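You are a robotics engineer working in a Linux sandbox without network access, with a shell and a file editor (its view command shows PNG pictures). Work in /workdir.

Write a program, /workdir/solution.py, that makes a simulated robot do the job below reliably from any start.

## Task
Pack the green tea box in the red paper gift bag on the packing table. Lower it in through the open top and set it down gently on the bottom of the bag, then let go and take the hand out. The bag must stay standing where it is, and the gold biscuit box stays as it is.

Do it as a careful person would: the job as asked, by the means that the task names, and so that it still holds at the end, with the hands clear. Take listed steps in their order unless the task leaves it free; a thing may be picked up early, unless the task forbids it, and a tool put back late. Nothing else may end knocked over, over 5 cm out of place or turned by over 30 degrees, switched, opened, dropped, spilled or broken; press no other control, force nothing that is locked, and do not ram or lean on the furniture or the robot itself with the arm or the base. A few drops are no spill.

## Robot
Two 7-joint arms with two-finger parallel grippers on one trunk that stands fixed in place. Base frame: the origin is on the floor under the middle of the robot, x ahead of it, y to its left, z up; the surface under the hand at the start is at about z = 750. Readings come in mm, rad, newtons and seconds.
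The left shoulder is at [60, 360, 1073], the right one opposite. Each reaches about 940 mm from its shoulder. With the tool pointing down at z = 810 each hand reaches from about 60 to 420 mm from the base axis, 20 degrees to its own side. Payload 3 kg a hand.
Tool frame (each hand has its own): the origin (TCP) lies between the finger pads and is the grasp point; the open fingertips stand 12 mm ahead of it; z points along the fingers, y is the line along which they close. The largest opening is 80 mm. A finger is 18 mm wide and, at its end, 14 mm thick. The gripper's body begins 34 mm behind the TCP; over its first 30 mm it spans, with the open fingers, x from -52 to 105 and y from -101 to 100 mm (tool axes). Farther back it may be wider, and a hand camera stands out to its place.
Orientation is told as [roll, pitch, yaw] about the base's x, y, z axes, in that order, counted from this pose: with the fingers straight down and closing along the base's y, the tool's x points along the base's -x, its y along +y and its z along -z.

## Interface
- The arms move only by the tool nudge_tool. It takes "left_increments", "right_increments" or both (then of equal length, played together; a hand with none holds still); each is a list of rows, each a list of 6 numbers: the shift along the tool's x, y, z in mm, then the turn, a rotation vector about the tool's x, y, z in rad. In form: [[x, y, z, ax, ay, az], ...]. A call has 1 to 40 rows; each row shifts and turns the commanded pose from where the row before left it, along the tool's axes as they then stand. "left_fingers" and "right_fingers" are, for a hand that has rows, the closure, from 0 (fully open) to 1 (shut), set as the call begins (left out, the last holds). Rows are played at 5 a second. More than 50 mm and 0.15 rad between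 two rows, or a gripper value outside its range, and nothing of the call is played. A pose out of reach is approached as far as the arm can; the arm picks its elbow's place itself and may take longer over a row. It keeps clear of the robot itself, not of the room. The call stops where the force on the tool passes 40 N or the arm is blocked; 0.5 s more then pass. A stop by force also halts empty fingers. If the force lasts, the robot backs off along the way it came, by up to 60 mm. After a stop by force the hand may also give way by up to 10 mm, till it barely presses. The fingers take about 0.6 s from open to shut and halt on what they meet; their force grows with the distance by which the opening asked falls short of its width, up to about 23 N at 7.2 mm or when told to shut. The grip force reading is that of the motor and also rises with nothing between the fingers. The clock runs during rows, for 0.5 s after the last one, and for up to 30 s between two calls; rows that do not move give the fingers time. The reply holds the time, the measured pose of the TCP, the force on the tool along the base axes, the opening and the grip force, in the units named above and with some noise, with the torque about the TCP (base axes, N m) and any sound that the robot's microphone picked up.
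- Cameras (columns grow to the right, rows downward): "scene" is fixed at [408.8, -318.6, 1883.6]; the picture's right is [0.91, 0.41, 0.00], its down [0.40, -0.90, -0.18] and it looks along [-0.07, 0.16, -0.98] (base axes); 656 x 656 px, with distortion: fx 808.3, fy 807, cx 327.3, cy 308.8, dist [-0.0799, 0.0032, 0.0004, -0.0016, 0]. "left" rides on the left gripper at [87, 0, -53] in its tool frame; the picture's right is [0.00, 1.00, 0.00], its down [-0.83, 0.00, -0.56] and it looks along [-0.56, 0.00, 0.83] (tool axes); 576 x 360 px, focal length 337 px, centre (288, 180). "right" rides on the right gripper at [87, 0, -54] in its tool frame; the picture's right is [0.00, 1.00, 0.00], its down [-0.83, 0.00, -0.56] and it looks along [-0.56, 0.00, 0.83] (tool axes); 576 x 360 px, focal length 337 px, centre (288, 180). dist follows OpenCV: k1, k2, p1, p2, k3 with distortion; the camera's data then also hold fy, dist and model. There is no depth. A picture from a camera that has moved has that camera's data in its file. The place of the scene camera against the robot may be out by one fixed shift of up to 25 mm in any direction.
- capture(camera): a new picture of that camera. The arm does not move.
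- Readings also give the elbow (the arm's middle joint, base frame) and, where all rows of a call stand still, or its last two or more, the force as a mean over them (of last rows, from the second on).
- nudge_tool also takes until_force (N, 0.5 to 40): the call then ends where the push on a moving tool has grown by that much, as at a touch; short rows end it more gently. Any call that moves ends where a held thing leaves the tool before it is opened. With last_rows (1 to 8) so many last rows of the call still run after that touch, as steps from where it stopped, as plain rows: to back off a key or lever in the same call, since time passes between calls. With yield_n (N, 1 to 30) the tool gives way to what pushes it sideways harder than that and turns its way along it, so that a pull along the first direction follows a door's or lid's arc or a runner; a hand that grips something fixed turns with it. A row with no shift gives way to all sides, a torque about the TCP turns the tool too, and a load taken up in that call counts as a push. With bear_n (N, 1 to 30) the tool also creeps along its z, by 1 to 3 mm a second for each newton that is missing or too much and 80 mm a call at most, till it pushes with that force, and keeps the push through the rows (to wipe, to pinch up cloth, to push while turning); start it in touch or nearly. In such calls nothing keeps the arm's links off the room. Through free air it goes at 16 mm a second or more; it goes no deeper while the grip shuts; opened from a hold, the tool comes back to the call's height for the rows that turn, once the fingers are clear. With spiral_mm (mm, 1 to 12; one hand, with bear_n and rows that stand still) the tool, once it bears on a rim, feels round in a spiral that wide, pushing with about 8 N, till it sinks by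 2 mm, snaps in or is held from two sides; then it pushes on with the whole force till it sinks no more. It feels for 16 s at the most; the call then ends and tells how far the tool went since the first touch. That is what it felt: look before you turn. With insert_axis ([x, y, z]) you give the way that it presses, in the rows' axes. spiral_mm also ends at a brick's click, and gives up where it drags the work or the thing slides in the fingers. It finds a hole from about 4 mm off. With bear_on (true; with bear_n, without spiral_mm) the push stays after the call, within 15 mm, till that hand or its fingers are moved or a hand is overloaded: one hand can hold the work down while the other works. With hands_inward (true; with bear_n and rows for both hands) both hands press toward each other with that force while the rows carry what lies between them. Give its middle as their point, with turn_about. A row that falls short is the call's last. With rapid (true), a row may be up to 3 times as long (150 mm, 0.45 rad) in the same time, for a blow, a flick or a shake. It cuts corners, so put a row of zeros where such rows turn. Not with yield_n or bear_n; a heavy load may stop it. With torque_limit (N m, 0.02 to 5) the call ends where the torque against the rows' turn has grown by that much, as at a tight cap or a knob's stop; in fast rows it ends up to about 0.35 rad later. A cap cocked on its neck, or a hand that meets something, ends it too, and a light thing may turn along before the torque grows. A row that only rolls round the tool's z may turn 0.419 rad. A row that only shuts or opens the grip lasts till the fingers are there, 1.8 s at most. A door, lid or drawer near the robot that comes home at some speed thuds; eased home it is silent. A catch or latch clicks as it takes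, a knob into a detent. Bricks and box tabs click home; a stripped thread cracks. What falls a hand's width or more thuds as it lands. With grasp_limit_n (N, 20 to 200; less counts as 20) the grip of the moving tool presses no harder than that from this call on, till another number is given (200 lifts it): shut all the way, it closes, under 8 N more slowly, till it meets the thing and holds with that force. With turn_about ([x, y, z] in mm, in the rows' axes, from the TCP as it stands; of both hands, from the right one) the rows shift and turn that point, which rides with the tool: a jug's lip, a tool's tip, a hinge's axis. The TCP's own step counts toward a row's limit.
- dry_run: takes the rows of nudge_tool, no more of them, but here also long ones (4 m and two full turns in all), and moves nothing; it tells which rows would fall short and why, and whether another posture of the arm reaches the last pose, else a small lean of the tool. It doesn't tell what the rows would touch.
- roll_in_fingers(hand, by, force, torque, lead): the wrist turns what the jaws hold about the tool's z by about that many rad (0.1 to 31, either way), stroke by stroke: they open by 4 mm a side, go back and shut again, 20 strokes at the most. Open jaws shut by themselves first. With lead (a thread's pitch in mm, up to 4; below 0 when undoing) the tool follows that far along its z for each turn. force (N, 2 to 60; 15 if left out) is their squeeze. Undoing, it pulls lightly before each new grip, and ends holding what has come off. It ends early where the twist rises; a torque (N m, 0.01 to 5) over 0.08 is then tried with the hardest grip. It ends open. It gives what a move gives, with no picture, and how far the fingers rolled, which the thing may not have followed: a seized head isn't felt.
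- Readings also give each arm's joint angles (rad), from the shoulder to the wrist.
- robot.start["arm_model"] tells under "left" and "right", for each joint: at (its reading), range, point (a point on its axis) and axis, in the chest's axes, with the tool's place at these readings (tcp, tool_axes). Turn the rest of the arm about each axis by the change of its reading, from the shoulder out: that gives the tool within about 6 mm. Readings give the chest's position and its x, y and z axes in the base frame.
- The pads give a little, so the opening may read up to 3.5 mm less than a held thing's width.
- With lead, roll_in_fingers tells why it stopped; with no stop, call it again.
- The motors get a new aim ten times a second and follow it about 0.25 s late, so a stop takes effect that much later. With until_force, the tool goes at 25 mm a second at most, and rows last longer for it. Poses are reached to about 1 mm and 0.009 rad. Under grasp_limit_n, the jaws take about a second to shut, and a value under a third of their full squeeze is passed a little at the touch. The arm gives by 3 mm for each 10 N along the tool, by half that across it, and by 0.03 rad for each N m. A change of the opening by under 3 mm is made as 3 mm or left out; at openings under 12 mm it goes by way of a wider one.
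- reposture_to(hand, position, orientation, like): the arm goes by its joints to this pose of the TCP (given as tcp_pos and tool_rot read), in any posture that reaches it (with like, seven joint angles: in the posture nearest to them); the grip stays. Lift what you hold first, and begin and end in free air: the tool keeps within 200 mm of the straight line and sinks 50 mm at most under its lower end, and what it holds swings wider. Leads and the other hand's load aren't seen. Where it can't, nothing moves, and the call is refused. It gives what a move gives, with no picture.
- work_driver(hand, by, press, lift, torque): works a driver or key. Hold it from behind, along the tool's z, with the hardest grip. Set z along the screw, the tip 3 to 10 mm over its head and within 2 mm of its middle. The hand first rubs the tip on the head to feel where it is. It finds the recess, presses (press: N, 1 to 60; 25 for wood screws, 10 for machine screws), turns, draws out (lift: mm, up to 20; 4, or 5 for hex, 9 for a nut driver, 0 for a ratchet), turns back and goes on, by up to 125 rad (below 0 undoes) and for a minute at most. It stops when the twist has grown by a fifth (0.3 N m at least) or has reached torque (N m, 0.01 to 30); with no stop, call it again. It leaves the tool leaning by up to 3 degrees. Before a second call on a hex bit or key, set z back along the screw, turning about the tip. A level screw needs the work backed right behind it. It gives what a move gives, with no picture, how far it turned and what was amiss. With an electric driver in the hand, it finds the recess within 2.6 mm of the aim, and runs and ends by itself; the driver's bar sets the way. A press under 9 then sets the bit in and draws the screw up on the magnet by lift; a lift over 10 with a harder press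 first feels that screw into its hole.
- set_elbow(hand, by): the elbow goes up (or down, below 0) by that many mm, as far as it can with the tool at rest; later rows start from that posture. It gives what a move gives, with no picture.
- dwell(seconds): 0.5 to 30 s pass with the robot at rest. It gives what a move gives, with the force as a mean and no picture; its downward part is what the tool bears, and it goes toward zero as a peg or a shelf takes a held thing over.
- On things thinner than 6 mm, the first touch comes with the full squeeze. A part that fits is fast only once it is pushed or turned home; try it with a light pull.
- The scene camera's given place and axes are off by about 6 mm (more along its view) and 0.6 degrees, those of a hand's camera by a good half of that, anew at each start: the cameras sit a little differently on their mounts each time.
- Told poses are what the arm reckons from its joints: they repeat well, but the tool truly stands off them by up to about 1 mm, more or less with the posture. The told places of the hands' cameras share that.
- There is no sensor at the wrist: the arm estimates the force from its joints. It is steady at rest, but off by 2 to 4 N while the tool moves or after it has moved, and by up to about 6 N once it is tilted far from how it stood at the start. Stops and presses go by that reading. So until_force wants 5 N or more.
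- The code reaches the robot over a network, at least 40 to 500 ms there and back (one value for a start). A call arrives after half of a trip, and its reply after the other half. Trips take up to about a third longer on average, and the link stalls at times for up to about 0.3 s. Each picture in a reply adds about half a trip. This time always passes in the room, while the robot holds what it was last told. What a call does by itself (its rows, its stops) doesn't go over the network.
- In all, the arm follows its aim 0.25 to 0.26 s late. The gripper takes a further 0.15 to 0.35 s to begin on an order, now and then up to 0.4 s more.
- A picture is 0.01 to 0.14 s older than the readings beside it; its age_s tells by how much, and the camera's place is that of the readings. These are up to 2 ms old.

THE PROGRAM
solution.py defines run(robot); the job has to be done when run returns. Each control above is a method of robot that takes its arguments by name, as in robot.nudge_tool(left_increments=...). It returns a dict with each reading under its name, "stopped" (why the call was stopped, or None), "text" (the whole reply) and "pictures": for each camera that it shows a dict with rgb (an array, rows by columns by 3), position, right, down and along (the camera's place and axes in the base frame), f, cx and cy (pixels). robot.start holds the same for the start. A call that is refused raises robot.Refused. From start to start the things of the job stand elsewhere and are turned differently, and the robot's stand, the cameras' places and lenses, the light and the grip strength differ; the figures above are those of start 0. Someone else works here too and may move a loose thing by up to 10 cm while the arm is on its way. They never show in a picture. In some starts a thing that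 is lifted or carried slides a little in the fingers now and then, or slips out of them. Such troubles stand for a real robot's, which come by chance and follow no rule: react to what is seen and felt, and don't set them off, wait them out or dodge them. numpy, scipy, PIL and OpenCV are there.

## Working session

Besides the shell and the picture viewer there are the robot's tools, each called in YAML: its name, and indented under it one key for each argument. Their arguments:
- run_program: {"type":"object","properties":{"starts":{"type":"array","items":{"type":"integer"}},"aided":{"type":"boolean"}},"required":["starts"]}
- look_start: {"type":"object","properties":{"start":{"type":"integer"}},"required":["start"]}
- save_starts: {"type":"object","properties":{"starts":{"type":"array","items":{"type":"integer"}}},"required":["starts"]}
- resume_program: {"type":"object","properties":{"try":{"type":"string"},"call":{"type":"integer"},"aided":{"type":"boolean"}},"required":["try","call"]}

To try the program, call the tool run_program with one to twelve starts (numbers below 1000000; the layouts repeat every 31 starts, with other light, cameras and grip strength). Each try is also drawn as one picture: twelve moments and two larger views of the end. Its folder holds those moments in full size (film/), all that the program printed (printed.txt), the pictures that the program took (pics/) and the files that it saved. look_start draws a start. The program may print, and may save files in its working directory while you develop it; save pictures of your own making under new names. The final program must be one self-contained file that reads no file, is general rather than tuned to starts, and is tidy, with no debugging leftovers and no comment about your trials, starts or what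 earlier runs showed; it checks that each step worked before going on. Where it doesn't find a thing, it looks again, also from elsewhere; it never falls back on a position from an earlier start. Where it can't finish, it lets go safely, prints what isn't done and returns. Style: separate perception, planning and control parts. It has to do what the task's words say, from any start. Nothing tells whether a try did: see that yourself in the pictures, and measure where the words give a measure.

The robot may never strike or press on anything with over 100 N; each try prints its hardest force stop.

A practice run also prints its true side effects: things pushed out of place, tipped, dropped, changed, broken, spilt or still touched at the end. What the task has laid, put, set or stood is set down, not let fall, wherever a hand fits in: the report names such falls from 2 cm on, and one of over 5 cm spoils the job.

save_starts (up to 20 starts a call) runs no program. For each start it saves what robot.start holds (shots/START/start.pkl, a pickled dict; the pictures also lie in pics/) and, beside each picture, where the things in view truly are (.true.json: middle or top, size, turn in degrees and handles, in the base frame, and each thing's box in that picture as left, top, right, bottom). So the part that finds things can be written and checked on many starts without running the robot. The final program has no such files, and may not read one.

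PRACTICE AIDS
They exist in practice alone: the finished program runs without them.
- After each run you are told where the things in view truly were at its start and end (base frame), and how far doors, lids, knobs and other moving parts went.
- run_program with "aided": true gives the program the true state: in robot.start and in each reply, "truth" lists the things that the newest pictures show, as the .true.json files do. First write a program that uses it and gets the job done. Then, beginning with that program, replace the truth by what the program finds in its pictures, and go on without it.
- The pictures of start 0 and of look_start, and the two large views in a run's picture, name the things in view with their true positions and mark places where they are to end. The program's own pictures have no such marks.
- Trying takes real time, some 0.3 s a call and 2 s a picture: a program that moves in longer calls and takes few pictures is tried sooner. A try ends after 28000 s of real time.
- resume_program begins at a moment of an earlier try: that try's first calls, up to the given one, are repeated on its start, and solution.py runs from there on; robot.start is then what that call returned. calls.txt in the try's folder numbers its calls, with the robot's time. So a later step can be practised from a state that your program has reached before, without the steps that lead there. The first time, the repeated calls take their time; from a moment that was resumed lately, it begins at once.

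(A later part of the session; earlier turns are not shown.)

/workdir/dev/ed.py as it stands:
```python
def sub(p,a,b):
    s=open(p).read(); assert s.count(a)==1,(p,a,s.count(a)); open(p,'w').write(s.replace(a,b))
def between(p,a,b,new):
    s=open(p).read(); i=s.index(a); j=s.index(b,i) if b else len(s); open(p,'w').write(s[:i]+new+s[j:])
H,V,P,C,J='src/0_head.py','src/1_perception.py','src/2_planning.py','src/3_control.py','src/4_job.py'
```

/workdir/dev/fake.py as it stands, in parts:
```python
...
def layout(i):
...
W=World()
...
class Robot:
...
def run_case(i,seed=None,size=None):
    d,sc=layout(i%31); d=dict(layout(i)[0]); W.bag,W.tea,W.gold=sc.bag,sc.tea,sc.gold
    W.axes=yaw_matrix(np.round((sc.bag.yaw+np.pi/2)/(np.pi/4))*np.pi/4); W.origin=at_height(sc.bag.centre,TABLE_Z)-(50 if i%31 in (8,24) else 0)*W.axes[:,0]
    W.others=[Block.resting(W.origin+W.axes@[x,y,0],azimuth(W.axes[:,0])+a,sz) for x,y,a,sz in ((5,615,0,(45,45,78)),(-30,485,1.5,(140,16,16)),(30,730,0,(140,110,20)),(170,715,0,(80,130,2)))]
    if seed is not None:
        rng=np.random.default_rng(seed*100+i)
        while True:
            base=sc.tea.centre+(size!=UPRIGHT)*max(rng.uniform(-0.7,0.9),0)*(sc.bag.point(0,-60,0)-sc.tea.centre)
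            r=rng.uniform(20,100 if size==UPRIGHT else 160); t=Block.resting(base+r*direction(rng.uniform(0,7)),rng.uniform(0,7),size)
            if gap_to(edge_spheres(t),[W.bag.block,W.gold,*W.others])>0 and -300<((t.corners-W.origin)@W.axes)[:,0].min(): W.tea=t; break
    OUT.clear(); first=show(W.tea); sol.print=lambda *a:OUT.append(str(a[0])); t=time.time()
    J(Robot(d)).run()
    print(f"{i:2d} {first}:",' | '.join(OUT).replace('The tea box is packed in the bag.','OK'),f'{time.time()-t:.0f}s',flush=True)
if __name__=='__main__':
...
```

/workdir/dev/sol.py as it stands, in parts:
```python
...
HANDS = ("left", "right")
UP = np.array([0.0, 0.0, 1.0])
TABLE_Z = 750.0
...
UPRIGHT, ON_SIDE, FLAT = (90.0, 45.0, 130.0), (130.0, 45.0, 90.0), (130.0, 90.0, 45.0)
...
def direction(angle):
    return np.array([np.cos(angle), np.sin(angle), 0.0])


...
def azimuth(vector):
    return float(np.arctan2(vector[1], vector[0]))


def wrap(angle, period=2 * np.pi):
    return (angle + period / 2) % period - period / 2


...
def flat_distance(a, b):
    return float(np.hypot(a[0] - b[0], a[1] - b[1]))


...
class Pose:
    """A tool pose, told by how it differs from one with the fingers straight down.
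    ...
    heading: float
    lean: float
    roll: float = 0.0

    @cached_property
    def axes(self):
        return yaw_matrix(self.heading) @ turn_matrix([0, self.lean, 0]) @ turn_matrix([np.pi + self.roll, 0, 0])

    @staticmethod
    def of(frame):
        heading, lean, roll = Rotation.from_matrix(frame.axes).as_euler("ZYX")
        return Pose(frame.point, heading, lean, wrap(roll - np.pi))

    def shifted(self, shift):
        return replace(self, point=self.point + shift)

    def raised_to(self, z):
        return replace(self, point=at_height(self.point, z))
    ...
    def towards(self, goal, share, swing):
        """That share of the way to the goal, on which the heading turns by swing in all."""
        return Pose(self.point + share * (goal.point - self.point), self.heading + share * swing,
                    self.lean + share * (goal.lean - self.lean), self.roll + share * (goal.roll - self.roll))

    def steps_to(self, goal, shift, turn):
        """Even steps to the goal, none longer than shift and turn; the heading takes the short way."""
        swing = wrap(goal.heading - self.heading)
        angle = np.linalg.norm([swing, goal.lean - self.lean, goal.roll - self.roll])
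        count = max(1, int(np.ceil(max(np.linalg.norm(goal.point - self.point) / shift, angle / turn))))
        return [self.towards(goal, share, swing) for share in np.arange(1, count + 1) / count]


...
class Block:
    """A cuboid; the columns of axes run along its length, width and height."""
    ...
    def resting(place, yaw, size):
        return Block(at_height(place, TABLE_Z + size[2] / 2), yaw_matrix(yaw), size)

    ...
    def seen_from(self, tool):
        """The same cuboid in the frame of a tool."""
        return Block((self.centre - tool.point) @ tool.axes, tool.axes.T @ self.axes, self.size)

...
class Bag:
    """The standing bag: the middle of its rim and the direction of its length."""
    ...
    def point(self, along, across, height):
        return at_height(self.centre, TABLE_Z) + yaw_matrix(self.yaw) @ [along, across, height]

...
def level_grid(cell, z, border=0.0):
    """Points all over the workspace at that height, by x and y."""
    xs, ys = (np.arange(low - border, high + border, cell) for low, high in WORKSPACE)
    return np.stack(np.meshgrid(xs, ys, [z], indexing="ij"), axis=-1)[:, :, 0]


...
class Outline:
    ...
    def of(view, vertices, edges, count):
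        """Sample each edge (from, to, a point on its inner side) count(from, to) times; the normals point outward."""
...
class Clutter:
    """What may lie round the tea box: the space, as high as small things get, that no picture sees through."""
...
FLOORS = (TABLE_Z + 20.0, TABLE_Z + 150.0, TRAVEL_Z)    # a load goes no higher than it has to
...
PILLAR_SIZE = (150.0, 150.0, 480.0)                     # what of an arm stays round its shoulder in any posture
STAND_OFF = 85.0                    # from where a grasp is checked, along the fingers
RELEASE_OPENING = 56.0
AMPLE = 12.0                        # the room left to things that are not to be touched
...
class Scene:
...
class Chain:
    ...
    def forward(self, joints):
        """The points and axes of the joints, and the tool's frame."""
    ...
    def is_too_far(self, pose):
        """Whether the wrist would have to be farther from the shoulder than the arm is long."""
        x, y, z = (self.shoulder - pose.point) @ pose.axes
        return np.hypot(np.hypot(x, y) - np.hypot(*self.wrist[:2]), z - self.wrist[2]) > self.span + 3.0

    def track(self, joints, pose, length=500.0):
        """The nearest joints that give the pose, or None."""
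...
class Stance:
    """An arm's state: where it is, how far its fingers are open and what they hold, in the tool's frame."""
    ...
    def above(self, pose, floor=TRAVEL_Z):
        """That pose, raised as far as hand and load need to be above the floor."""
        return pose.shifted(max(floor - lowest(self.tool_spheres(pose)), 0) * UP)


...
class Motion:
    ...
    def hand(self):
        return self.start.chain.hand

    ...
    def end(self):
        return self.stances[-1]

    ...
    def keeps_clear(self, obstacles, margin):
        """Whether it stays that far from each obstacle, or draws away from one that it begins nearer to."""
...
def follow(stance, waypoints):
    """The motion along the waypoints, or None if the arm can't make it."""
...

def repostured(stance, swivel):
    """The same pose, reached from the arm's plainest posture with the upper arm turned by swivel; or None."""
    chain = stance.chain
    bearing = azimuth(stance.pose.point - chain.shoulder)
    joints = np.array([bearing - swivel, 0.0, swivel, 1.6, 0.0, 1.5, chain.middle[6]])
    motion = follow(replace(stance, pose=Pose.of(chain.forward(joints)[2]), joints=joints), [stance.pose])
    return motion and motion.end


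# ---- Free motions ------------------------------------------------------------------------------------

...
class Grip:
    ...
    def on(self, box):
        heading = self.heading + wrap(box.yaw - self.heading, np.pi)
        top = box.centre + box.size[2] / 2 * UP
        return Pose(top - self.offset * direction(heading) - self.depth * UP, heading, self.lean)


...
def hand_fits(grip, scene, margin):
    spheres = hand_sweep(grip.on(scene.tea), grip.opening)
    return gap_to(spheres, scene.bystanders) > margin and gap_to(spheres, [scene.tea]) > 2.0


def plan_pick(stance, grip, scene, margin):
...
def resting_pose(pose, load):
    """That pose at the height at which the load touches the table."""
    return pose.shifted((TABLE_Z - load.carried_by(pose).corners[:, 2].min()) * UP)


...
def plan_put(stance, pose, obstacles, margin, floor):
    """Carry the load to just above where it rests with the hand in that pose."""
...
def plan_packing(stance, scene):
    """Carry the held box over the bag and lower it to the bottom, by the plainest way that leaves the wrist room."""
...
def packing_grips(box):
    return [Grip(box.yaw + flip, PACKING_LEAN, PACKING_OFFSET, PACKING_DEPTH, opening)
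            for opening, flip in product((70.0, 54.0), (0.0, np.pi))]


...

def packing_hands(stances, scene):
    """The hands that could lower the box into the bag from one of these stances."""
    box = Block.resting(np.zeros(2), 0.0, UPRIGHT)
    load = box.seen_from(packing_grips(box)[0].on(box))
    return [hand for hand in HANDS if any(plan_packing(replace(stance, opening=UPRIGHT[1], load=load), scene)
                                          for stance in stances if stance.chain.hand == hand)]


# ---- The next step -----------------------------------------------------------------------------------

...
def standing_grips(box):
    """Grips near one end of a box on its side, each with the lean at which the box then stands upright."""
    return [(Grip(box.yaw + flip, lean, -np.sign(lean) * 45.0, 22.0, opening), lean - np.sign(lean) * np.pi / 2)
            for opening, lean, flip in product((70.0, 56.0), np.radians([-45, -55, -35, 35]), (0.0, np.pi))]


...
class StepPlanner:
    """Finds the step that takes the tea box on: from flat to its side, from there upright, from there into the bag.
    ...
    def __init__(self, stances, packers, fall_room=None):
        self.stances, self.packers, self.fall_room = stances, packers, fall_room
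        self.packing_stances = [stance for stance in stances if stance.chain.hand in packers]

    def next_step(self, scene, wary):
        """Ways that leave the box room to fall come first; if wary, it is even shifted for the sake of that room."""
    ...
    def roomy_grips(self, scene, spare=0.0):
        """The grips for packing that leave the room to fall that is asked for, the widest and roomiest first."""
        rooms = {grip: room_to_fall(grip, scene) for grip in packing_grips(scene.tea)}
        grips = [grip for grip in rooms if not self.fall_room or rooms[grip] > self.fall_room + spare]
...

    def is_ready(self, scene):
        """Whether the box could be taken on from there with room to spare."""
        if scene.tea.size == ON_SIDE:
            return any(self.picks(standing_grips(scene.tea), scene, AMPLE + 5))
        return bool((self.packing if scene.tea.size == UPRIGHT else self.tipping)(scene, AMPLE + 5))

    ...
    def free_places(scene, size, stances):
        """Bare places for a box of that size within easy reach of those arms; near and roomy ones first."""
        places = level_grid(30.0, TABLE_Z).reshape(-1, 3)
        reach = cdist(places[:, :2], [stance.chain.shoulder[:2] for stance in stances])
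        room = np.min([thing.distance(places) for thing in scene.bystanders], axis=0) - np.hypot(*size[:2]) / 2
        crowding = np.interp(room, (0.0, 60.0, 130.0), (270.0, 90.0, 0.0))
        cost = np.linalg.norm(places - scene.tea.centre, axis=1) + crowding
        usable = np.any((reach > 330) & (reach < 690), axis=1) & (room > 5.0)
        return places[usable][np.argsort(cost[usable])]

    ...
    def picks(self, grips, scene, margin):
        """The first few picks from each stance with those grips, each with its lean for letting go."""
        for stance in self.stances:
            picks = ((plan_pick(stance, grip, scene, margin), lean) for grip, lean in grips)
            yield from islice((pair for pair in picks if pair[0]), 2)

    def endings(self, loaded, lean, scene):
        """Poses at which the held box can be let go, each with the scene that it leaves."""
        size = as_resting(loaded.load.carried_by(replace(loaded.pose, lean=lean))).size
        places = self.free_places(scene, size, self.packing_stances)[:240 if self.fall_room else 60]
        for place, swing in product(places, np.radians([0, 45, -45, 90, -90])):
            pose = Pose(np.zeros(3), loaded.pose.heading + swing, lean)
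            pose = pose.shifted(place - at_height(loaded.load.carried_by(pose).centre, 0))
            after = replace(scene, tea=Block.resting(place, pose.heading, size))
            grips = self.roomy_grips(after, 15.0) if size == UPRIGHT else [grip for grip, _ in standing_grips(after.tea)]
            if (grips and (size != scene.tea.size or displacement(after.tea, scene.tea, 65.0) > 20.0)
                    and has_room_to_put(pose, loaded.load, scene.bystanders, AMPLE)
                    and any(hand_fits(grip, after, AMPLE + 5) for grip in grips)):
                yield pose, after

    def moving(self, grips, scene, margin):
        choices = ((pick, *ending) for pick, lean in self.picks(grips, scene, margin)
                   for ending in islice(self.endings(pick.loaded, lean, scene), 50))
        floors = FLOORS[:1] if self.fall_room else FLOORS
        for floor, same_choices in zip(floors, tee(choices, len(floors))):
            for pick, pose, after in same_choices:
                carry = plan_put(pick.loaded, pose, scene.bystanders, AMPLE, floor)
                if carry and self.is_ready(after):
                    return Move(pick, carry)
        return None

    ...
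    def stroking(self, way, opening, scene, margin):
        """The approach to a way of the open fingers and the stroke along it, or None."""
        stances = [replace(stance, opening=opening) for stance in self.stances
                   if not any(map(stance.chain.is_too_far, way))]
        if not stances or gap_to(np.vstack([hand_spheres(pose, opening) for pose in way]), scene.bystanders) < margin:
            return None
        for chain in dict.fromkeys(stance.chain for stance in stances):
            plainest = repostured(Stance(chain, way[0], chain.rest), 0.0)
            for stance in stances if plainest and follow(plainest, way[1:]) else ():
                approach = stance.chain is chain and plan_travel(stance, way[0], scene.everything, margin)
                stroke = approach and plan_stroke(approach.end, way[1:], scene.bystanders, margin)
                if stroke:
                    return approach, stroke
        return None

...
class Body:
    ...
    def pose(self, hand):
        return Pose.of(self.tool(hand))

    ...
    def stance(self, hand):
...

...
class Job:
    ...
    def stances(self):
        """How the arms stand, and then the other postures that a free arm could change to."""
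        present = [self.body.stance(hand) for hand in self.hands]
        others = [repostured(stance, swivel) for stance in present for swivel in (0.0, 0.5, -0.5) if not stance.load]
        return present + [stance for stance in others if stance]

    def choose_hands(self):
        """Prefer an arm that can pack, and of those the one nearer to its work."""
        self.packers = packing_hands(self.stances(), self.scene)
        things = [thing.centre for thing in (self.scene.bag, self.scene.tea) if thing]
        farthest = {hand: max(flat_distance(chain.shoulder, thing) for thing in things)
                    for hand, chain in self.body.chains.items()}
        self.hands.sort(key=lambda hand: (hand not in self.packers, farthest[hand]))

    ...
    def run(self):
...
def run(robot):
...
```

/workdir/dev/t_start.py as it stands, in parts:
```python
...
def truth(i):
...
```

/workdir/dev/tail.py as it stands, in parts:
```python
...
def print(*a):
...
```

```bash
cd /workdir; cat > dev/t_re.py <<'EOF'
"""Replay the planning of a logged run at the entries that hold clutter maps."""
import sys,pickle,re,time; sys.path.insert(0,'dev')
import sol
from sol import *
np.set_printoptions(suppress=True,precision=1,linewidth=200)
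def load(run):
    P=pickle.load(open(f'runs/{run}/pics.pkl','rb'))
    class R: pass
    r=R(); r.start=pickle.load(open(f"shots/{run.split('start')[1]}/start.pkl",'rb'))
    j=Job(r); L=open(f'runs/{run}/log.txt').read().split('\n'); cases=[]; rooms=[k for k,p in enumerate(P) if 'rooms' in p]
    tea=gold=bag=None
    num=lambda s:np.array(s.split(),float)
    for l in L:
        m=re.match(r'\s+sight_box: (tea|gold) \[(.*)\] y(\S+) m(\S+) (\w+)',l)
        if m and m[5]=='True' and float(m[4])>0.7:
            c=num(m[2]); b=Block.resting(c,np.radians(float(m[3])),{815:UPRIGHT,795:ON_SIDE,772:FLAT}[int(c[2])])
            if m[1]=='tea': tea=b
            else: gold=b
        m=re.match(r'\s+fit_rim: \[(.*)\] y(\S+) m(\S+) len(\d+)',l)
        if m and int(m[4])>600:
            c=num(m[1]); y=np.radians(float(m[2])); bag=Bag(c,y if direction(y+np.pi/2)@c>0 else y-np.pi)
        if l.startswith(('Move','Pack')):
            k=rooms[len(cases)]; cl=Clutter.__new__(Clutter); cl.corner=level_grid(5.,TABLE_Z)[0,0,:2]; cl.rooms=[x.astype(np.float32) for x in P[k]['rooms']]
            cases.append((k,Scene(bag,tea,gold,cl),P[k-1]['state'],l))
    return j,cases
def show(st):
    if st is None: return 'None'
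    if isinstance(st,(Tip,Drag)): return f'{type(st).__name__} {st.after.centre}'
    g=st.pick.grip
    return f"{type(st).__name__} {st.pick.approach.hand[0]} ln{np.degrees(g.lean):.0f} o{g.offset:.0f} w{g.opening:.0f}"+(f" to {st.carry.end.pose.point[:2]} hd{np.degrees(wrap(st.carry.end.pose.heading)):.0f}" if isinstance(st,Move) else '')
if __name__=='__main__':
    j,cases=load(sys.argv[1]); want=[int(x) for x in sys.argv[2:]]
    for k,sc,state,l in cases:
        if want and k not in want: continue
        j.body.readings=state; j.scene=sc; j.choose_hands(); t=time.process_time()
        st=StepPlanner(j.stances(),j.packers).next_step(sc,'waryTrue' in l)
        print(k,sc.tea.centre,round(np.degrees(wrap(sc.tea.yaw,np.pi))),j.packers,'|',show(st),f'{time.process_time()-t:.0f}s','| was',l[:60],flush=True)
EOF
cat > /tmp/t1.py <<'EOF'
import sys; sys.path.insert(0,'dev')
from t_re import *
j,cases=load('049_start152')
for k,sc,state,l in cases:
    if k not in (51,57,64): continue
    j.body.readings=state; j.scene=sc; j.choose_hands(); S=j.stances(); pl=StepPlanner(S,j.packers)
    print(k,sc.tea.centre,np.degrees(sc.tea.yaw),j.hands)
    for pick,lean in pl.picks(standing_grips(sc.tea),sc,AMPLE):
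        E=list(islice(pl.endings(pick.loaded,lean,sc),50))
        puts=[(plan_put(pick.loaded,p,sc.bystanders,AMPLE,FLOORS[0]),a) for p,a in E]
        ok=[a for c,a in puts if c]
        print('  ',S.index(next(s for s in S if np.allclose(s.joints,pick.approach.start.joints))),pick.approach.hand,round(np.degrees(pick.grip.lean)),round(np.degrees(wrap(pick.grip.heading))),pick.grip.opening,len(E),len(ok),sum(pl.is_ready(a) for a in ok[:6]),np.round(pick.loaded.joints,2).tolist(), E[0][1].tea.centre if E else '', E[-1][1].tea.centre if E else '')
EOF
python3 /tmp/t1.py
```

```text
51 [679.7 583.  795. ] -55.7 ['left', 'right']
   0 left -45 -56 70.0 50 0 0 [-1.2, 0.88, 0.71, 1.82, 0.4, 0.69, 1.17] [700. 600. 815.] [640. 720. 815.]
   0 left -55 -56 70.0 50 0 0 [-1.21, 0.92, 0.7, 1.77, 0.59, 0.8, 1.0] [700. 600. 815.] [610. 690. 815.]
   2 left -45 -56 70.0 50 0 0 [-0.19, 0.78, -0.46, 1.74, 1.3, 1.18, 0.77] [700. 600. 815.] [640. 720. 815.]
   2 left -55 -56 70.0 50 0 0 [-0.24, 0.84, -0.47, 1.7, 1.43, 1.35, 0.69] [700. 600. 815.] [610. 690. 815.]
   3 left -45 -56 70.0 50 0 0 [-0.56, 0.72, -0.01, 1.76, 1.04, 0.97, 0.84] [700. 600. 815.] [640. 720. 815.]
   3 left -55 -56 70.0 50 0 0 [-0.59, 0.77, -0.04, 1.72, 1.18, 1.13, 0.74] [700. 600. 815.] [610. 690. 815.]
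   4 left -45 -56 70.0 50 0 0 [0.09, 0.95, -0.84, 1.73, 1.55, 1.41, 0.74] [700. 600. 815.] [640. 720. 815.]
   4 left -55 -56 70.0 50 0 0 [0.02, 0.99, -0.82, 1.7, 1.66, 1.57, 0.69] [700. 600. 815.] [610. 690. 815.]
57 [698.8 600.7 795. ] -55.6 ['left', 'right']
   0 left -45 -56 70.0 50 0 0 [-1.17, 0.94, 0.71, 1.7, 0.34, 0.74, 1.22] [700. 600. 815.] [640. 540. 815.]
   0 left -55 -56 70.0 50 0 0 [-1.2, 0.99, 0.71, 1.66, 0.52, 0.83, 1.06] [700. 600. 815.] [610. 660. 815.]
   2 left -45 -56 70.0 50 0 0 [-0.22, 0.85, -0.47, 1.62, 1.3, 1.22, 0.81] [700. 600. 815.] [640. 540. 815.]
   2 left -55 -56 70.0 50 0 0 [-0.27, 0.9, -0.47, 1.59, 1.42, 1.37, 0.74] [700. 600. 815.] [610. 660. 815.]
   3 left -45 -56 70.0 50 0 0 [-0.56, 0.78, -0.02, 1.65, 1.01, 1.01, 0.89] [700. 600. 815.] [640. 540. 815.]
   3 left -55 -56 70.0 50 0 0 [-0.6, 0.83, -0.04, 1.6, 1.15, 1.16, 0.79] [700. 600. 815.] [610. 660. 815.]
   4 left -45 -56 70.0 50 0 0 [0.04, 1.01, -0.83, 1.62, 1.55, 1.43, 0.78] [700. 600. 815.] [640. 540. 815.]
   4 left -55 -56 70.0 50 0 0 [-0.04, 1.04, -0.8, 1.59, 1.66, 1.57, 0.73] [700. 600. 815.] [610. 660. 815.]
64 [698.3 600.5 795. ] -10.799999999999999 ['left', 'right']
   0 left 35 169 70.0 50 0 0 [-1.55, 1.2, 1.04, 1.97, -1.53, 0.35, 0.19] [700. 600. 815.] [700. 510. 815.]
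   0 left 35 169 56.0 50 0 0 [-1.55, 1.2, 1.04, 1.97, -1.53, 0.35, 0.19] [700. 600. 815.] [700. 510. 815.]
   2 left 35 169 70.0 50 0 0 [-0.12, 0.62, -0.28, 1.97, 1.6, 0.43, -1.96] [700. 600. 815.] [700. 510. 815.]
   2 left 35 169 56.0 50 0 0 [-0.12, 0.62, -0.28, 1.97, 1.6, 0.43, -1.96] [700. 600. 815.] [700. 510. 815.]
   3 left 35 169 70.0 50 0 0 [-0.55, 0.61, 0.21, 1.98, 1.38, 0.21, -1.92] [700. 600. 815.] [700. 510. 815.]
   3 left 35 169 56.0 50 0 0 [-0.55, 0.61, 0.21, 1.98, 1.38, 0.21, -1.92] [700. 600. 815.] [700. 510. 815.]
   4 left 35 169 70.0 50 0 0 [0.28, 0.76, -0.73, 1.98, 1.77, 0.68, -1.92] [700. 600. 815.] [700. 510. 815.]
   4 left 35 169 56.0 50 0 0 [0.28, 0.76, -0.73, 1.98, 1.77, 0.68, -1.92] [700. 600. 815.] [700. 510. 815.]
```

```bash
cat > /tmp/t2.py <<'EOF'
import sys; sys.path.insert(0,'dev')
from t_re import *
from collections import Counter
j,cases=load('049_start152')
def why(stance,pose,sc,floor):
    resting=resting_pose(pose,stance.load); goal=resting.shifted(15*UP)
    start,end=stance.above(stance.pose,floor),stance.above(goal,floor)
    if stance.chain.is_too_far(goal) or stance.chain.is_too_far(end): return 'far'
    sw=wrap(end.heading-start.heading)
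    over=[stance.above(start.towards(end,s,sw),floor) for s in np.linspace(0,1,7)]+[goal]
    m=follow(stance,over)
    if not m:
        q=stance.joints; p=stance.pose
        for w in over:
            for ps in p.steps_to(w,25,.25):
                q=stance.chain.track(q,ps)
                if q is None: return 'noik'
                bad=np.nonzero((q<stance.chain.low)|(q>stance.chain.high))[0]
                if len(bad): return f'j{bad[0]}'
            p=w
        return 'far2'
    for n,o in (('bag',sc.bag.block),('gold',sc.gold),('clut',sc.clutter)):
        if not m.keeps_clear([o],AMPLE): return n
    return 'leave'
for k,sc,state,l in cases:
    if k not in (51,64): continue
    j.body.readings=state; j.scene=sc; j.choose_hands(); S=j.stances(); pl=StepPlanner(S,j.packers)
    print(k,sc.tea.centre,np.degrees(sc.tea.yaw),j.hands, S[0].chain.low.round(2).tolist(),S[0].chain.high.round(2).tolist())
    for g,lean in standing_grips(sc.tea)[:8]:
        print('   grip',round(np.degrees(g.lean)),round(np.degrees(wrap(g.heading))),hand_fits(g,sc,AMPLE),[bool(plan_pick(s,g,sc,AMPLE)) for s in S])
    for pick,lean in pl.picks(standing_grips(sc.tea),sc,AMPLE):
        E=list(islice(pl.endings(pick.loaded,lean,sc),300))
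        print('  ',round(np.degrees(pick.grip.lean)),Counter(why(pick.loaded,p,sc,FLOORS[0]) for p,a in E[:50]),Counter(why(pick.loaded,p,sc,FLOORS[0]) for p,a in E[50:]))
EOF
cd /workdir; python3 /tmp/t2.py
```

```text
51 [679.7 583.  795. ] -55.7 ['left', 'right'] [-2.71, -1.58, -2.71, 0.62, -2.71, 0.2, -3.5] [2.71, 1.58, 2.71, 2.89, 2.71, 2.97, 1.93]
   grip -45 -56 True [True, False, True, True, True, False, False, False]
   grip -45 124 True [False, False, False, False, False, False, False, False]
   grip -55 -56 True [True, False, True, True, True, False, False, False]
   grip -55 124 False [False, False, False, False, False, False, False, False]
   grip -35 -56 True [True, False, True, True, True, False, False, False]
   grip -35 124 True [False, False, False, False, False, False, False, False]
   grip 35 -56 False [False, False, False, False, False, False, False, False]
   grip 35 124 True [True, False, True, True, True, False, False, False]
   -45 Counter({'far': 28, 'j6': 21, 'j5': 1}) Counter({'j6': 62, 'j5': 20, 'far': 8})
   -55 Counter({'j6': 34, 'far': 11, 'leave': 3, 'bag': 2}) Counter({'j6': 82, 'j5': 22, 'far': 6, 'leave': 5, 'j3': 2})
   -45 Counter({'far': 28, 'bag': 13, 'j6': 8, 'j5': 1}) Counter({'j6': 47, 'j5': 25, 'bag': 10, 'far': 8})
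   -55 Counter({'j6': 22, 'bag': 17, 'far': 11}) Counter({'j6': 62, 'j5': 27, 'bag': 22, 'far': 6})
   -45 Counter({'far': 28, 'j6': 21, 'j5': 1}) Counter({'j6': 59, 'j5': 21, 'far': 8, 'bag': 2})
   -55 Counter({'j6': 31, 'far': 11, 'bag': 8}) Counter({'j6': 73, 'j5': 23, 'bag': 9, 'far': 6, 'leave': 5, 'j3': 1})
   -45 Counter({'far': 28, 'bag': 14, 'j6': 8}) Counter({'j6': 40, 'j5': 19, 'bag': 15, 'far': 8, 'leave': 8})
   -55 Counter({'j6': 22, 'bag': 17, 'far': 11}) Counter({'j6': 53, 'bag': 37, 'leave': 10, 'j3': 7, 'far': 6, 'gold': 4})
64 [698.3 600.5 795. ] -10.799999999999999 ['left', 'right'] [-2.71, -1.58, -2.71, 0.62, -2.71, 0.2, -3.5] [2.71, 1.58, 2.71, 2.89, 2.71, 2.97, 1.93]
   grip -45 -11 False [False, False, False, False, False, False, False, False]
   grip -45 169 True [False, False, False, False, False, False, False, False]
   grip -55 -11 False [False, False, False, False, False, False, False, False]
   grip -55 169 True [False, False, False, False, False, False, False, False]
   grip -35 -11 True [False, False, False, False, False, False, False, False]
   grip -35 169 True [False, False, False, False, False, False, False, False]
   grip 35 -11 True [False, False, False, False, False, False, False, False]
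   grip 35 169 True [True, False, True, True, True, False, False, False]
   35 Counter({'far': 30, 'bag': 12, 'leave': 5, 'gold': 2, 'j3': 1}) Counter({'far': 53, 'leave': 30, 'gold': 28, 'bag': 12, 'j3': 10, 'clut': 3})
   35 Counter({'far': 30, 'bag': 12, 'leave': 5, 'gold': 2, 'j3': 1}) Counter({'far': 53, 'leave': 30, 'gold': 28, 'bag': 12, 'j3': 10, 'clut': 3})
   35 Counter({'far': 30, 'bag': 17, 'leave': 2, 'noik': 1}) Counter({'bag': 58, 'far': 53, 'leave': 9, 'j3': 7, 'gold': 6, 'clut': 2, 'j5': 1})
   35 Counter({'far': 30, 'bag': 17, 'leave': 2, 'noik': 1}) Counter({'bag': 58, 'far': 53, 'leave': 9, 'j3': 7, 'gold': 6, 'clut': 2, 'j5': 1})
   35 Counter({'far': 30, 'bag': 18, 'noik': 1, 'leave': 1}) Counter({'bag': 59, 'far': 53, 'leave': 12, 'j3': 6, 'j5': 2, 'gold': 2, 'clut': 2})
   35 Counter({'far': 30, 'bag': 18, 'noik': 1, 'leave': 1}) Counter({'bag': 59, 'far': 53, 'leave': 12, 'j3': 6, 'j5': 2, 'gold': 2, 'clut': 2})
   35 Counter({'far': 30, 'bag': 13, 'leave': 4, 'gold': 2, 'noik': 1}) Counter({'far': 53, 'bag': 49, 'gold': 12, 'leave': 11, 'j3': 5, 'j5': 4, 'clut': 2})
   35 Counter({'far': 30, 'bag': 13, 'leave': 4, 'gold': 2, 'noik': 1}) Counter({'far': 53, 'bag': 49, 'gold': 12, 'leave': 11, 'j3': 5, 'j5': 4, 'clut': 2})
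```

```bash
cd /workdir; cp -r src dev/src_v10; cat > /tmp/e.py <<'EOF'
import sys; sys.path.insert(0,'dev')
from ed import *
between(P,"def repostured(","# ---- Free motions",'''def plain_stance(chain, target, swivel):
    """The arm's plainest posture, facing the target, with the upper arm turned by swivel."""
    joints = np.array([azimuth(target - chain.shoulder) - swivel, 0.0, swivel, 1.6, 0.0, 1.5, chain.middle[6]])
    return Stance(chain, Pose.of(chain.forward(joints)[2]), joints)


def repostured(chain, pose, swivel):
    """The stance in that pose that the arm comes to from a plain one; or None."""
    motion = follow(plain_stance(chain, pose.point, swivel), [pose])
    return motion and motion.end


''')
between(P,"def packing_hands(","# ---- The next step",'''def can_pack(chain, scene):
    """Whether that arm could lower the box into the bag."""
    box = Block.resting(np.zeros(2), 0.0, UPRIGHT)
    load = box.seen_from(packing_grips(box)[0].on(box))
    stances = (plain_stance(chain, scene.bag.centre, swivel) for swivel in SWIVELS)
    return any(plan_packing(replace(stance, opening=UPRIGHT[1], load=load), scene) for stance in stances)


''')
sub(P,"plainest = repostured(Stance(chain, way[0], chain.rest), 0.0)","plainest = repostured(chain, way[0], 0.0)")
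sub(P,"STAND_OFF = 85.0 ","SWIVELS = (0.0, 0.5, -0.5)          # turns of the upper arm that give different postures for one pose\nSTAND_OFF = 85.0 ")
sub(J,'''        others = [repostured(stance, swivel) for stance in present for swivel in (0.0, 0.5, -0.5) if not stance.load]
        return present + [stance for stance in others if stance]
''','''        others = [(stance, repostured(stance.chain, stance.pose, swivel))
                  for stance in present for swivel in SWIVELS if not stance.load]
        return present + [replace(stance, joints=other.joints) for stance, other in others if other]
''')
sub(J,"self.packers = packing_hands(self.stances(), self.scene)","self.packers = [hand for hand, chain in self.body.chains.items() if can_pack(chain, self.scene)]")
EOF
python3 /tmp/e.py; bash dev/build.sh dev/tail.py; cat dev/build.sh; cat dev/src_v10/[0-9]_*.py > dev/sol_v10.py
cat > /tmp/t3.py <<'EOF'
import sys; sys.path.insert(0,'dev')
import fake, sol, sol_v10 as old
from fake import *
for i in range(40):
    d,sc=layout(i); W.bag,W.tea,W.gold=sc.bag,sc.tea,sc.gold
    j=Job(Robot(d)); j.scene=sc; t=time.time(); j.choose_hands(); t=time.time()-t
    print(i,j.packers,old.packing_hands(j.stances(),sc),f'{t:.1f}',sc.bag.centre,round(np.degrees(sc.bag.yaw)), '' if j.packers==old.packing_hands(j.stances(),sc) else 'DIFF')
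EOF
python3 /tmp/t3.py
```

```text
#!/bin/bash
cd /workdir; cat src/[0-9]_*.py > dev/sol.py; cp dev/sol.py solution.py
if [ -n "$1" ]; then cat dev/$1 >> solution.py; fi
0 ['right'] ['right'] 0.0 [ 500. -350. 1046.] -93 
1 ['left'] ['left'] 0.0 [ 742.   35. 1046.] -138 
2 ['right'] ['right'] 0.0 [ 500. -400. 1046.] -93 
3 ['left', 'right'] ['left', 'right'] 0.1 [ 500.  -50. 1046.] -93 
4 ['right'] ['right'] 0.0 [ 500. -350. 1046.] -93 
5 ['left', 'right'] ['left', 'right'] 0.1 [ 500.  -50. 1046.] -93 
6 ['right'] ['right'] 0.0 [ 500. -350. 1046.] -93 
7 ['left', 'right'] ['left', 'right'] 0.0 [ 500.   50. 1046.] -93 
8 ['right'] ['right'] 0.0 [ 550. -300. 1046.] -93 
9 ['right'] ['right'] 0.0 [ 500. -400. 1046.] -93 
10 ['left', 'right'] ['left', 'right'] 0.0 [ 500.   50. 1046.] -93 
11 ['right'] ['right'] 0.0 [ 500. -400. 1046.] -93 
12 ['right'] ['right'] 0.0 [ 500. -350. 1046.] -93 
13 ['right'] ['right'] 0.0 [ 500. -300. 1046.] -93 
14 ['right'] ['right'] 0.0 [ 500. -350. 1046.] -93 
15 ['right'] ['right'] 0.0 [ 500. -350. 1046.] -93 
16 ['left', 'right'] ['left', 'right'] 0.1 [ 500.  -50. 1046.] -93 
17 ['right'] ['right'] 0.0 [ 500. -350. 1046.] -93 
18 ['right'] ['right'] 0.0 [ 500. -300. 1046.] -93 
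19 ['left', 'right'] ['left', 'right'] 0.0 [ 500.   50. 1046.] -93 
20 ['right'] ['right'] 0.0 [ 500. -400. 1046.] -93 
21 ['left', 'right'] ['left', 'right'] 0.1 [ 500.  -50. 1046.] -93 
22 ['right'] ['right'] 0.0 [ 500. -350. 1046.] -93 
23 ['right'] ['right'] 0.0 [ 500. -350. 1046.] -93 
24 ['left', 'right'] ['left', 'right'] 0.0 [ 550. -100. 1046.] -93 
25 ['left', 'right'] ['left', 'right'] 0.0 [ 500.   50. 1046.] -93 
26 ['right'] ['right'] 0.0 [ 500. -350. 1046.] -93 
27 ['right'] ['right'] 0.0 [ 500. -400. 1046.] -93 
28 ['left', 'right'] ['left', 'right'] 0.0 [ 500.  250. 1046.] -93 
29 ['right'] ['right'] 0.0 [ 500. -350. 1046.] -93 
30 ['right'] ['right'] 0.0 [ 500. -350. 1046.] -93 
31 ['right'] ['right'] 0.0 [ 500. -350. 1046.] -93 
32 ['left'] ['left'] 0.0 [ 742.   35. 1046.] -138 
33 ['right'] ['right'] 0.0 [ 500. -400. 1046.] -93 
34 ['left', 'right'] ['left', 'right'] 0.1 [ 500.  -50. 1046.] -93 
35 ['right'] ['right'] 0.0 [ 500. -350. 1046.] -93 
36 ['left', 'right'] ['left', 'right'] 0.1 [ 500.  -50. 1046.] -93 
37 ['right'] ['right'] 0.0 [ 500. -350. 1046.] -93 
38 ['left', 'right'] ['left', 'right'] 0.0 [ 500.   50. 1046.] -93 
39 ['right'] ['right'] 0.0 [ 550. -300. 1046.] -93 cat: dev/dev/tail.py: No such file or directory
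```

```bash
cd /workdir; cat > /tmp/e.py <<'EOF'
import sys; sys.path.insert(0,'dev')
from ed import *
between(P,"def plain_stance(","# ---- Free motions",'''def plainest(stance, target, swivel):
    """The arm in its plainest posture, facing the target, with the upper arm turned by swivel."""
    chain = stance.chain
    joints = np.array([azimuth(target - chain.shoulder) - swivel, 0.0, swivel, 1.6, 0.0, 1.5, chain.middle[6]])
    return replace(stance, pose=Pose.of(chain.forward(joints)[2]), joints=joints)


def repostured(stance, swivel):
    """The same pose, reached from the plainest posture; or None."""
    motion = follow(plainest(stance, stance.pose.point, swivel), [stance.pose])
    return motion and motion.end


''')
between(P,"def can_pack(","# ---- The next step",'''def can_pack(stance, scene):
    """Whether that arm could lower the box into the bag at all."""
    box = Block.resting(np.zeros(2), 0.0, UPRIGHT)
    loaded = replace(stance, opening=UPRIGHT[1], load=box.seen_from(packing_grips(box)[0].on(box)))
    return any(plan_packing(plainest(loaded, scene.bag.centre, swivel), scene) for swivel in SWIVELS)


''')
sub(P,'''            plainest = repostured(chain, way[0], 0.0)
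            for stance in stances if plainest and follow(plainest, way[1:]) else ():
''','''            trial = repostured(Stance(chain, way[0], chain.rest), 0.0)
            for stance in stances if trial and follow(trial, way[1:]) else ():
''')
sub(J,'''        others = [(stance, repostured(stance.chain, stance.pose, swivel))
                  for stance in present for swivel in SWIVELS if not stance.load]
        return present + [replace(stance, joints=other.joints) for stance, other in others if other]
''','''        others = [repostured(stance, swivel) for stance in present for swivel in SWIVELS if not stance.load]
        return present + [stance for stance in others if stance]
''')
sub(J,"self.packers = [hand for hand, chain in self.body.chains.items() if can_pack(chain, self.scene)]","self.packers = [hand for hand in HANDS if can_pack(self.body.stance(hand), self.scene)]")

between(P,"    def is_ready(self, scene):","    @staticmethod\n    def free_places",'''    def can_stand_up(self, scene, margin):
        """Whether the box can be taken from its side and put down upright close by."""
        return any(plan_put(pick.loaded, pose, scene.bystanders, AMPLE, FLOORS[0])
                   for pick, lean in self.picks(standing_grips(scene.tea), scene, margin)
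                   for pose, _ in islice(self.endings(pick.loaded, lean, scene), 10))

    def is_ready(self, scene):
        """Whether the box could be taken on from there with room to spare."""
        place = (*scene.tea.centre.round(), round(wrap(scene.tea.yaw, np.pi), 2))
        if place not in self.readiness:
            onward = {FLAT: self.tipping, ON_SIDE: self.can_stand_up, UPRIGHT: self.packing}[scene.tea.size]
            self.readiness[place] = bool(onward(scene, AMPLE + 5))
        return self.readiness[place]

''')
sub(P,'''        self.packing_stances = [stance for stance in stances if stance.chain.hand in packers]
''','''        self.packing_stances = [stance for stance in stances if stance.chain.hand in packers]
        self.readiness = {}
''')
sub(P,'''            grips = self.roomy_grips(after, 15.0) if size == UPRIGHT else [grip for grip, _ in standing_grips(after.tea)]
''','''            grips = self.roomy_grips(after, 15.0) if size == UPRIGHT else list(dict(standing_grips(after.tea)))
''')
EOF
python3 /tmp/e.py; bash dev/build.sh; time python3 dev/t_re.py 049_start152
```

```text
2 [538.2 641.3 815. ] -83 ['left', 'right'] | Pack l ln22 o28 w70 0s | was Pack h130 l ln22 o28 w70 gap25 room11 waryFalse views4 cpu0
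7 [542.3 630.6 815. ] 88 ['left', 'right'] | Move l ln0 o0 w70 to [610. 660.] hd88 2s | was Move h130 l ln0 o0 w70 gap32 to [610. 660.] waryTrue views2 
14 [609.3 662.8 815. ] 88 ['left', 'right'] | Pack l ln22 o28 w70 0s | was Pack h130 l ln22 o28 w70 gap51 room119 waryFalse views7 cpu0
20 [610.5 821.2 795. ] 89 ['left', 'right'] | Move l ln-55 o45 w70 to [564.1 826.7] hd134 1s | was Move h90 l ln-55 o45 w70 gap22 to [564.2 826.7] waryTrue vie
26 [580.4 809.2 815. ] -46 ['left', 'right'] | Pack l ln22 o28 w70 0s | was Pack h130 l ln22 o28 w70 gap70 room170 waryTrue views7 cpu0
33 [680.8 706.6 795. ] -45 ['left', 'right'] | Move l ln35 o-45 w70 to [596.2 793.7] hd135 0s | was Move h90 l ln35 o-45 w70 gap28 to [596.2 793.7] waryTrue vie
39 [558.2 831.5 815. ] -45 ['left', 'right'] | Move l ln0 o0 w70 to [610. 750.] hd-45 0s | was Move h130 l ln0 o0 w70 gap59 to [610. 750.] waryTrue views8 
45 [608.3 751.4 815. ] -45 ['left', 'right'] | Pack l ln22 o28 w70 0s | was Pack h130 l ln22 o28 w70 gap102 room182 waryFalse views12 cp
51 [679.7 583.  795. ] -56 ['left', 'right'] | Drag [640. 690. 795.] 64s | was Move h90 l ln0 o0 w70 gap44 to [700. 600.] waryTrue views3 c
57 [698.8 600.7 795. ] -56 ['left', 'right'] | Drag [640. 690. 795.] 65s | was Move h90 l ln0 o0 w70 gap58 to [700. 600.] waryTrue views7 c
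64 [698.3 600.5 795. ] -11 ['left', 'right'] | Move l ln35 o0 w70 to [640. 720.] hd-101 53s | was Move h90 l ln0 o0 w70 gap57 to [700. 600.] waryTrue views12 
70 [699.  600.8 795. ] -55 ['left', 'right'] | Drag [640. 690. 795.] 69s | was Move h90 l ln0 o0 w70 gap59 to [700. 600.] waryTrue views16 
77 [697.6 599.9 795. ] -10 ['left', 'right'] | Drag [640. 660. 795.] 76s | was Move h90 l ln0 o0 w70 gap58 to [700. 600.] waryTrue views21 
83 [698.8 601.3 795. ] -55 ['left', 'right'] | Drag [640. 690. 795.] 72s | was Move h90 l ln-55 o45 w70 gap51 to [ 471.1 -163.1] waryTrue v
105 [633.  711.4 795. ] 21 ['left', 'right'] | Move l ln35 o-45 w70 to [661.8 681.5] hd-69 0s | was Move h90 l ln35 o-45 w70 gap20 to [661.8 681.5] waryTrue vie
111 [673.8 649.  815. ] -70 ['left', 'right'] | Pack l ln22 o28 w70 0s | was Move h130 l ln0 o18 w70 gap66 to [ 506.3 -157.7] waryTrue vi
127 [584.6 740.8 795. ] -1 ['left', 'right'] | Move l ln-55 o45 w70 to [596.  793.5] hd-46 1s | was Move h90 l ln-55 o45 w70 gap15 to [596.  793.5] waryTrue vie
133 [581. 811. 815.] -46 ['left', 'right'] | Pack l ln22 o28 w70 0s | was Pack h130 l ln22 o28 w70 gap50 room173 waryTrue views17 cpu1
real	6m47.252s
user	6m47.276s
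sys	0m0.112s
```

```bash
cd /workdir; cat > /tmp/e.py <<'EOF'
import sys; sys.path.insert(0,'dev')
from ed import *
sub(P,'''        """Bare places for a box of that size within easy reach of those arms; near and roomy ones first."""
''','''        """Bare places for a box of that size within easy reach of those arms; near and roomy ones first.

        To stand a box up, the wrist passes over it to its far side, which takes more reach.
        """
''')
sub(P,'''        cost = np.linalg.norm(places - scene.tea.centre, axis=1) + crowding
''','''        strain = np.interp(reach.min(axis=1), (570.0, 690.0), (0.0, 200.0)) * (size != UPRIGHT)
        cost = np.linalg.norm(places - scene.tea.centre, axis=1) + crowding + strain
''')
EOF
python3 /tmp/e.py; bash dev/build.sh; (python3 dev/t_re.py 049_start152 51 57 64 > /tmp/a.txt &  python3 dev/t_re.py 049_start152 70 77 83 > /tmp/b.txt; wait); cat /tmp/a.txt /tmp/b.txt
```

```text
51 [679.7 583.  795. ] -56 ['left', 'right'] | Drag [640. 660. 795.] 71s | was Move h90 l ln0 o0 w70 gap44 to [700. 600.] waryTrue views3 c
57 [698.8 600.7 795. ] -56 ['left', 'right'] | Move l ln20 o0 w70 to [640. 570.] hd79 40s | was Move h90 l ln0 o0 w70 gap58 to [700. 600.] waryTrue views7 c
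64 [698.3 600.5 795. ] -11 ['left', 'right'] | Drag [610. 720. 795.] 93s | was Move h90 l ln0 o0 w70 gap57 to [700. 600.] waryTrue views12 
70 [699.  600.8 795. ] -55 ['left', 'right'] | Drag [640. 660. 795.] 71s | was Move h90 l ln0 o0 w70 gap59 to [700. 600.] waryTrue views16 
77 [697.6 599.9 795. ] -10 ['left', 'right'] | Drag [640. 660. 795.] 79s | was Move h90 l ln0 o0 w70 gap58 to [700. 600.] waryTrue views21 
83 [698.8 601.3 795. ] -55 ['left', 'right'] | Drag [640. 660. 795.] 77s | was Move h90 l ln-55 o45 w70 gap51 to [ 471.1 -163.1] waryTrue v
```

```bash
cat > /tmp/t4.py <<'EOF'
import sys; sys.path.insert(0,'dev')
from t_re import *
j,cases=load('049_start152')
k,sc,state,l=next(c for c in cases if c[0]==int(sys.argv[1]))
j.body.readings=state; j.scene=sc; j.choose_hands(); S=j.stances(); pl=StepPlanner(S,j.packers)
F=pl.free_places(sc,ON_SIDE,pl.packing_stances)[:24]
for p in F:
    t=time.time(); row=''
    for y in range(0,180,15):
        s=replace(sc,tea=Block.resting(p,np.radians(y),ON_SIDE))
        row+='#' if pl.is_ready(s) else ('p' if any(pl.picks(standing_grips(s.tea),s,17)) else '.')
    print(p[:2],round(flat_distance(p,S[0].chain.shoulder)),row,f'{time.time()-t:.0f}s',flush=True)
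EOF
cd /workdir; python3 /tmp/t4.py 51
```

```text
[670. 570.] 645 ......ppp... 4s
[670. 540.] 636 ......pp.... 3s
[670. 600.] 655 ......#pp... 3s
[700. 570.] 674 .......ppppp 4s
[700. 600.] 683 .......ppppp 4s
[670. 630.] 667 .......#pp.. 3s
[640. 540.] 607 .....pp..... 3s
[640. 570.] 617 ......pp.... 3s
[700. 540.] 665 ......ppppp. 4s
[640. 600.] 628 ......#pp... 4s
[640. 630.] 640 ......##pp.. 4s
[640. 660.] 653 .......p#pp. 4s
[670. 660.] 680 .p.....p#ppp 5s
[670. 510.] 628 .....pp..... 2s
[610. 690.] 641 .......pp#pp 3s
[640. 690.] 667 ..#....ppppp 5s
[640. 510.] 599 .....p...... 2s
[610. 660.] 626 ......#pppp. 4s
[610. 540.] 579 ....p#p..... 3s
[610. 510.] 570 ....##...... 2s
[610. 630.] 613 ......###p.. 4s
[610. 570.] 589 .....ppp.... 3s
[580. 660.] 600 ......#ppp#. 4s
[610. 600.] 600 .....###p... 5s
```

```bash
cd /workdir; cat > /tmp/e.py <<'EOF'
import sys; sys.path.insert(0,'dev')
from ed import *
sub(P,'''        """Bare places for a box of that size within easy reach of those arms; near and roomy ones first.

        To stand a box up, the wrist passes over it to its far side, which takes more reach.
        """
''','''        """Bare places for a box of that size within easy reach of those arms; near and roomy ones first."""
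''')
sub(P,'''        strain = np.interp(reach.min(axis=1), (570.0, 690.0), (0.0, 200.0)) * (size != UPRIGHT)
        cost = np.linalg.norm(places - scene.tea.centre, axis=1) + crowding + strain
''','''        cost = np.linalg.norm(places - scene.tea.centre, axis=1) + crowding
''')
sub(P,"np.radians([-45, -55, -35, 35])","np.radians([-45, 35, -55, -35])")
sub(P,'''        for place, swing in product(places, np.radians([0, 45, -45, 90, -90])):
''','''        swings = [0, 45, -45, 90, -90] + [135, -135, 179, -179] * (size != scene.tea.size)
        for place, swing in product(places, np.radians(swings)):
''')
sub(P,"yield from islice((pair for pair in picks if pair[0]), 2)","yield from islice((pair for pair in picks if pair[0]), 3)")
sub(P,"islice(self.endings(pick.loaded, lean, scene), 50)","islice(self.endings(pick.loaded, lean, scene), 70)")
sub(P,"islice(self.endings(pick.loaded, lean, scene), 10)","islice(self.endings(pick.loaded, lean, scene), 18)")
EOF
python3 /tmp/e.py; bash dev/build.sh; (python3 dev/t_re.py 049_start152 20 33 51 57 64 70 77 83 105 127 > /tmp/a.txt &  python3 /tmp/t4.py 51 > /tmp/b.txt; wait); cat /tmp/a.txt /tmp/b.txt
```

```text
20 [610.5 821.2 795. ] 89 ['left', 'right'] | Move l ln35 o-45 w70 to [594.1 766.7] hd-46 1s | was Move h90 l ln-55 o45 w70 gap22 to [564.2 826.7] waryTrue vie
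33 [680.8 706.6 795. ] -45 ['left', 'right'] | Move l ln35 o-45 w70 to [624.1 736.6] hd-46 0s | was Move h90 l ln35 o-45 w70 gap28 to [596.2 793.7] waryTrue vie
51 [679.7 583.  795. ] -56 ['left', 'right'] | Move l ln-45 o45 w70 to [626.7 708.8] hd125 0s | was Move h90 l ln0 o0 w70 gap44 to [700. 600.] waryTrue views3 c
57 [698.8 600.7 795. ] -56 ['left', 'right'] | Move l ln-45 o45 w70 to [626.7 708.7] hd125 0s | was Move h90 l ln0 o0 w70 gap58 to [700. 600.] waryTrue views7 c
64 [698.3 600.5 795. ] -11 ['left', 'right'] | Move l ln35 o-45 w70 to [657.1 679. ] hd-56 0s | was Move h90 l ln0 o0 w70 gap57 to [700. 600.] waryTrue views12 
70 [699.  600.8 795. ] -55 ['left', 'right'] | Move l ln-45 o45 w70 to [686.5 618.7] hd126 0s | was Move h90 l ln0 o0 w70 gap59 to [700. 600.] waryTrue views16 
77 [697.6 599.9 795. ] -10 ['left', 'right'] | Move l ln35 o-45 w70 to [626.9 708.9] hd-55 0s | was Move h90 l ln0 o0 w70 gap58 to [700. 600.] waryTrue views21 
83 [698.8 601.3 795. ] -55 ['left', 'right'] | Move l ln-45 o45 w70 to [686.5 618.7] hd126 0s | was Move h90 l ln-55 o45 w70 gap51 to [ 471.1 -163.1] waryTrue v
105 [633.  711.4 795. ] 21 ['left', 'right'] | Move l ln35 o-45 w70 to [661.8 681.5] hd-69 0s | was Move h90 l ln35 o-45 w70 gap20 to [661.8 681.5] waryTrue vie
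127 [584.6 740.8 795. ] -1 ['left', 'right'] | Move l ln35 o-45 w70 to [624.  736.5] hd-46 1s | was Move h90 l ln-55 o45 w70 gap15 to [596.  793.5] waryTrue vie
[700. 600.] 683 .......##### 1s
[700. 570.] 674 .......####p 2s
[670. 600.] 655 ......###... 1s
[670. 570.] 645 ......###... 1s
[670. 630.] 667 .......###.. 1s
[670. 660.] 680 .#.....##### 2s
[670. 540.] 636 ......##.... 1s
[700. 540.] 665 ......#####. 1s
[640. 690.] 667 ..#....##### 2s
[640. 660.] 653 .......####. 1s
[640. 630.] 640 ......####.. 1s
[640. 600.] 628 ......###... 2s
[610. 690.] 641 .......##### 2s
[640. 570.] 617 ......##.... 2s
[670. 510.] 628 .....##..... 1s
[640. 540.] 607 .....##..... 1s
[640. 720.] 683 ####.#..#p.p 3s
[700. 510.] 657 ......###p.. 2s
[610. 660.] 626 ......#####. 1s
[610. 720.] 657 ##.#.#...#.p 4s
[610. 630.] 613 ......####.. 1s
[640. 510.] 599 .....#...... 1s
[730. 510.] 687 ......####p. 2s
[580. 690.] 616 ......###### 1s
```

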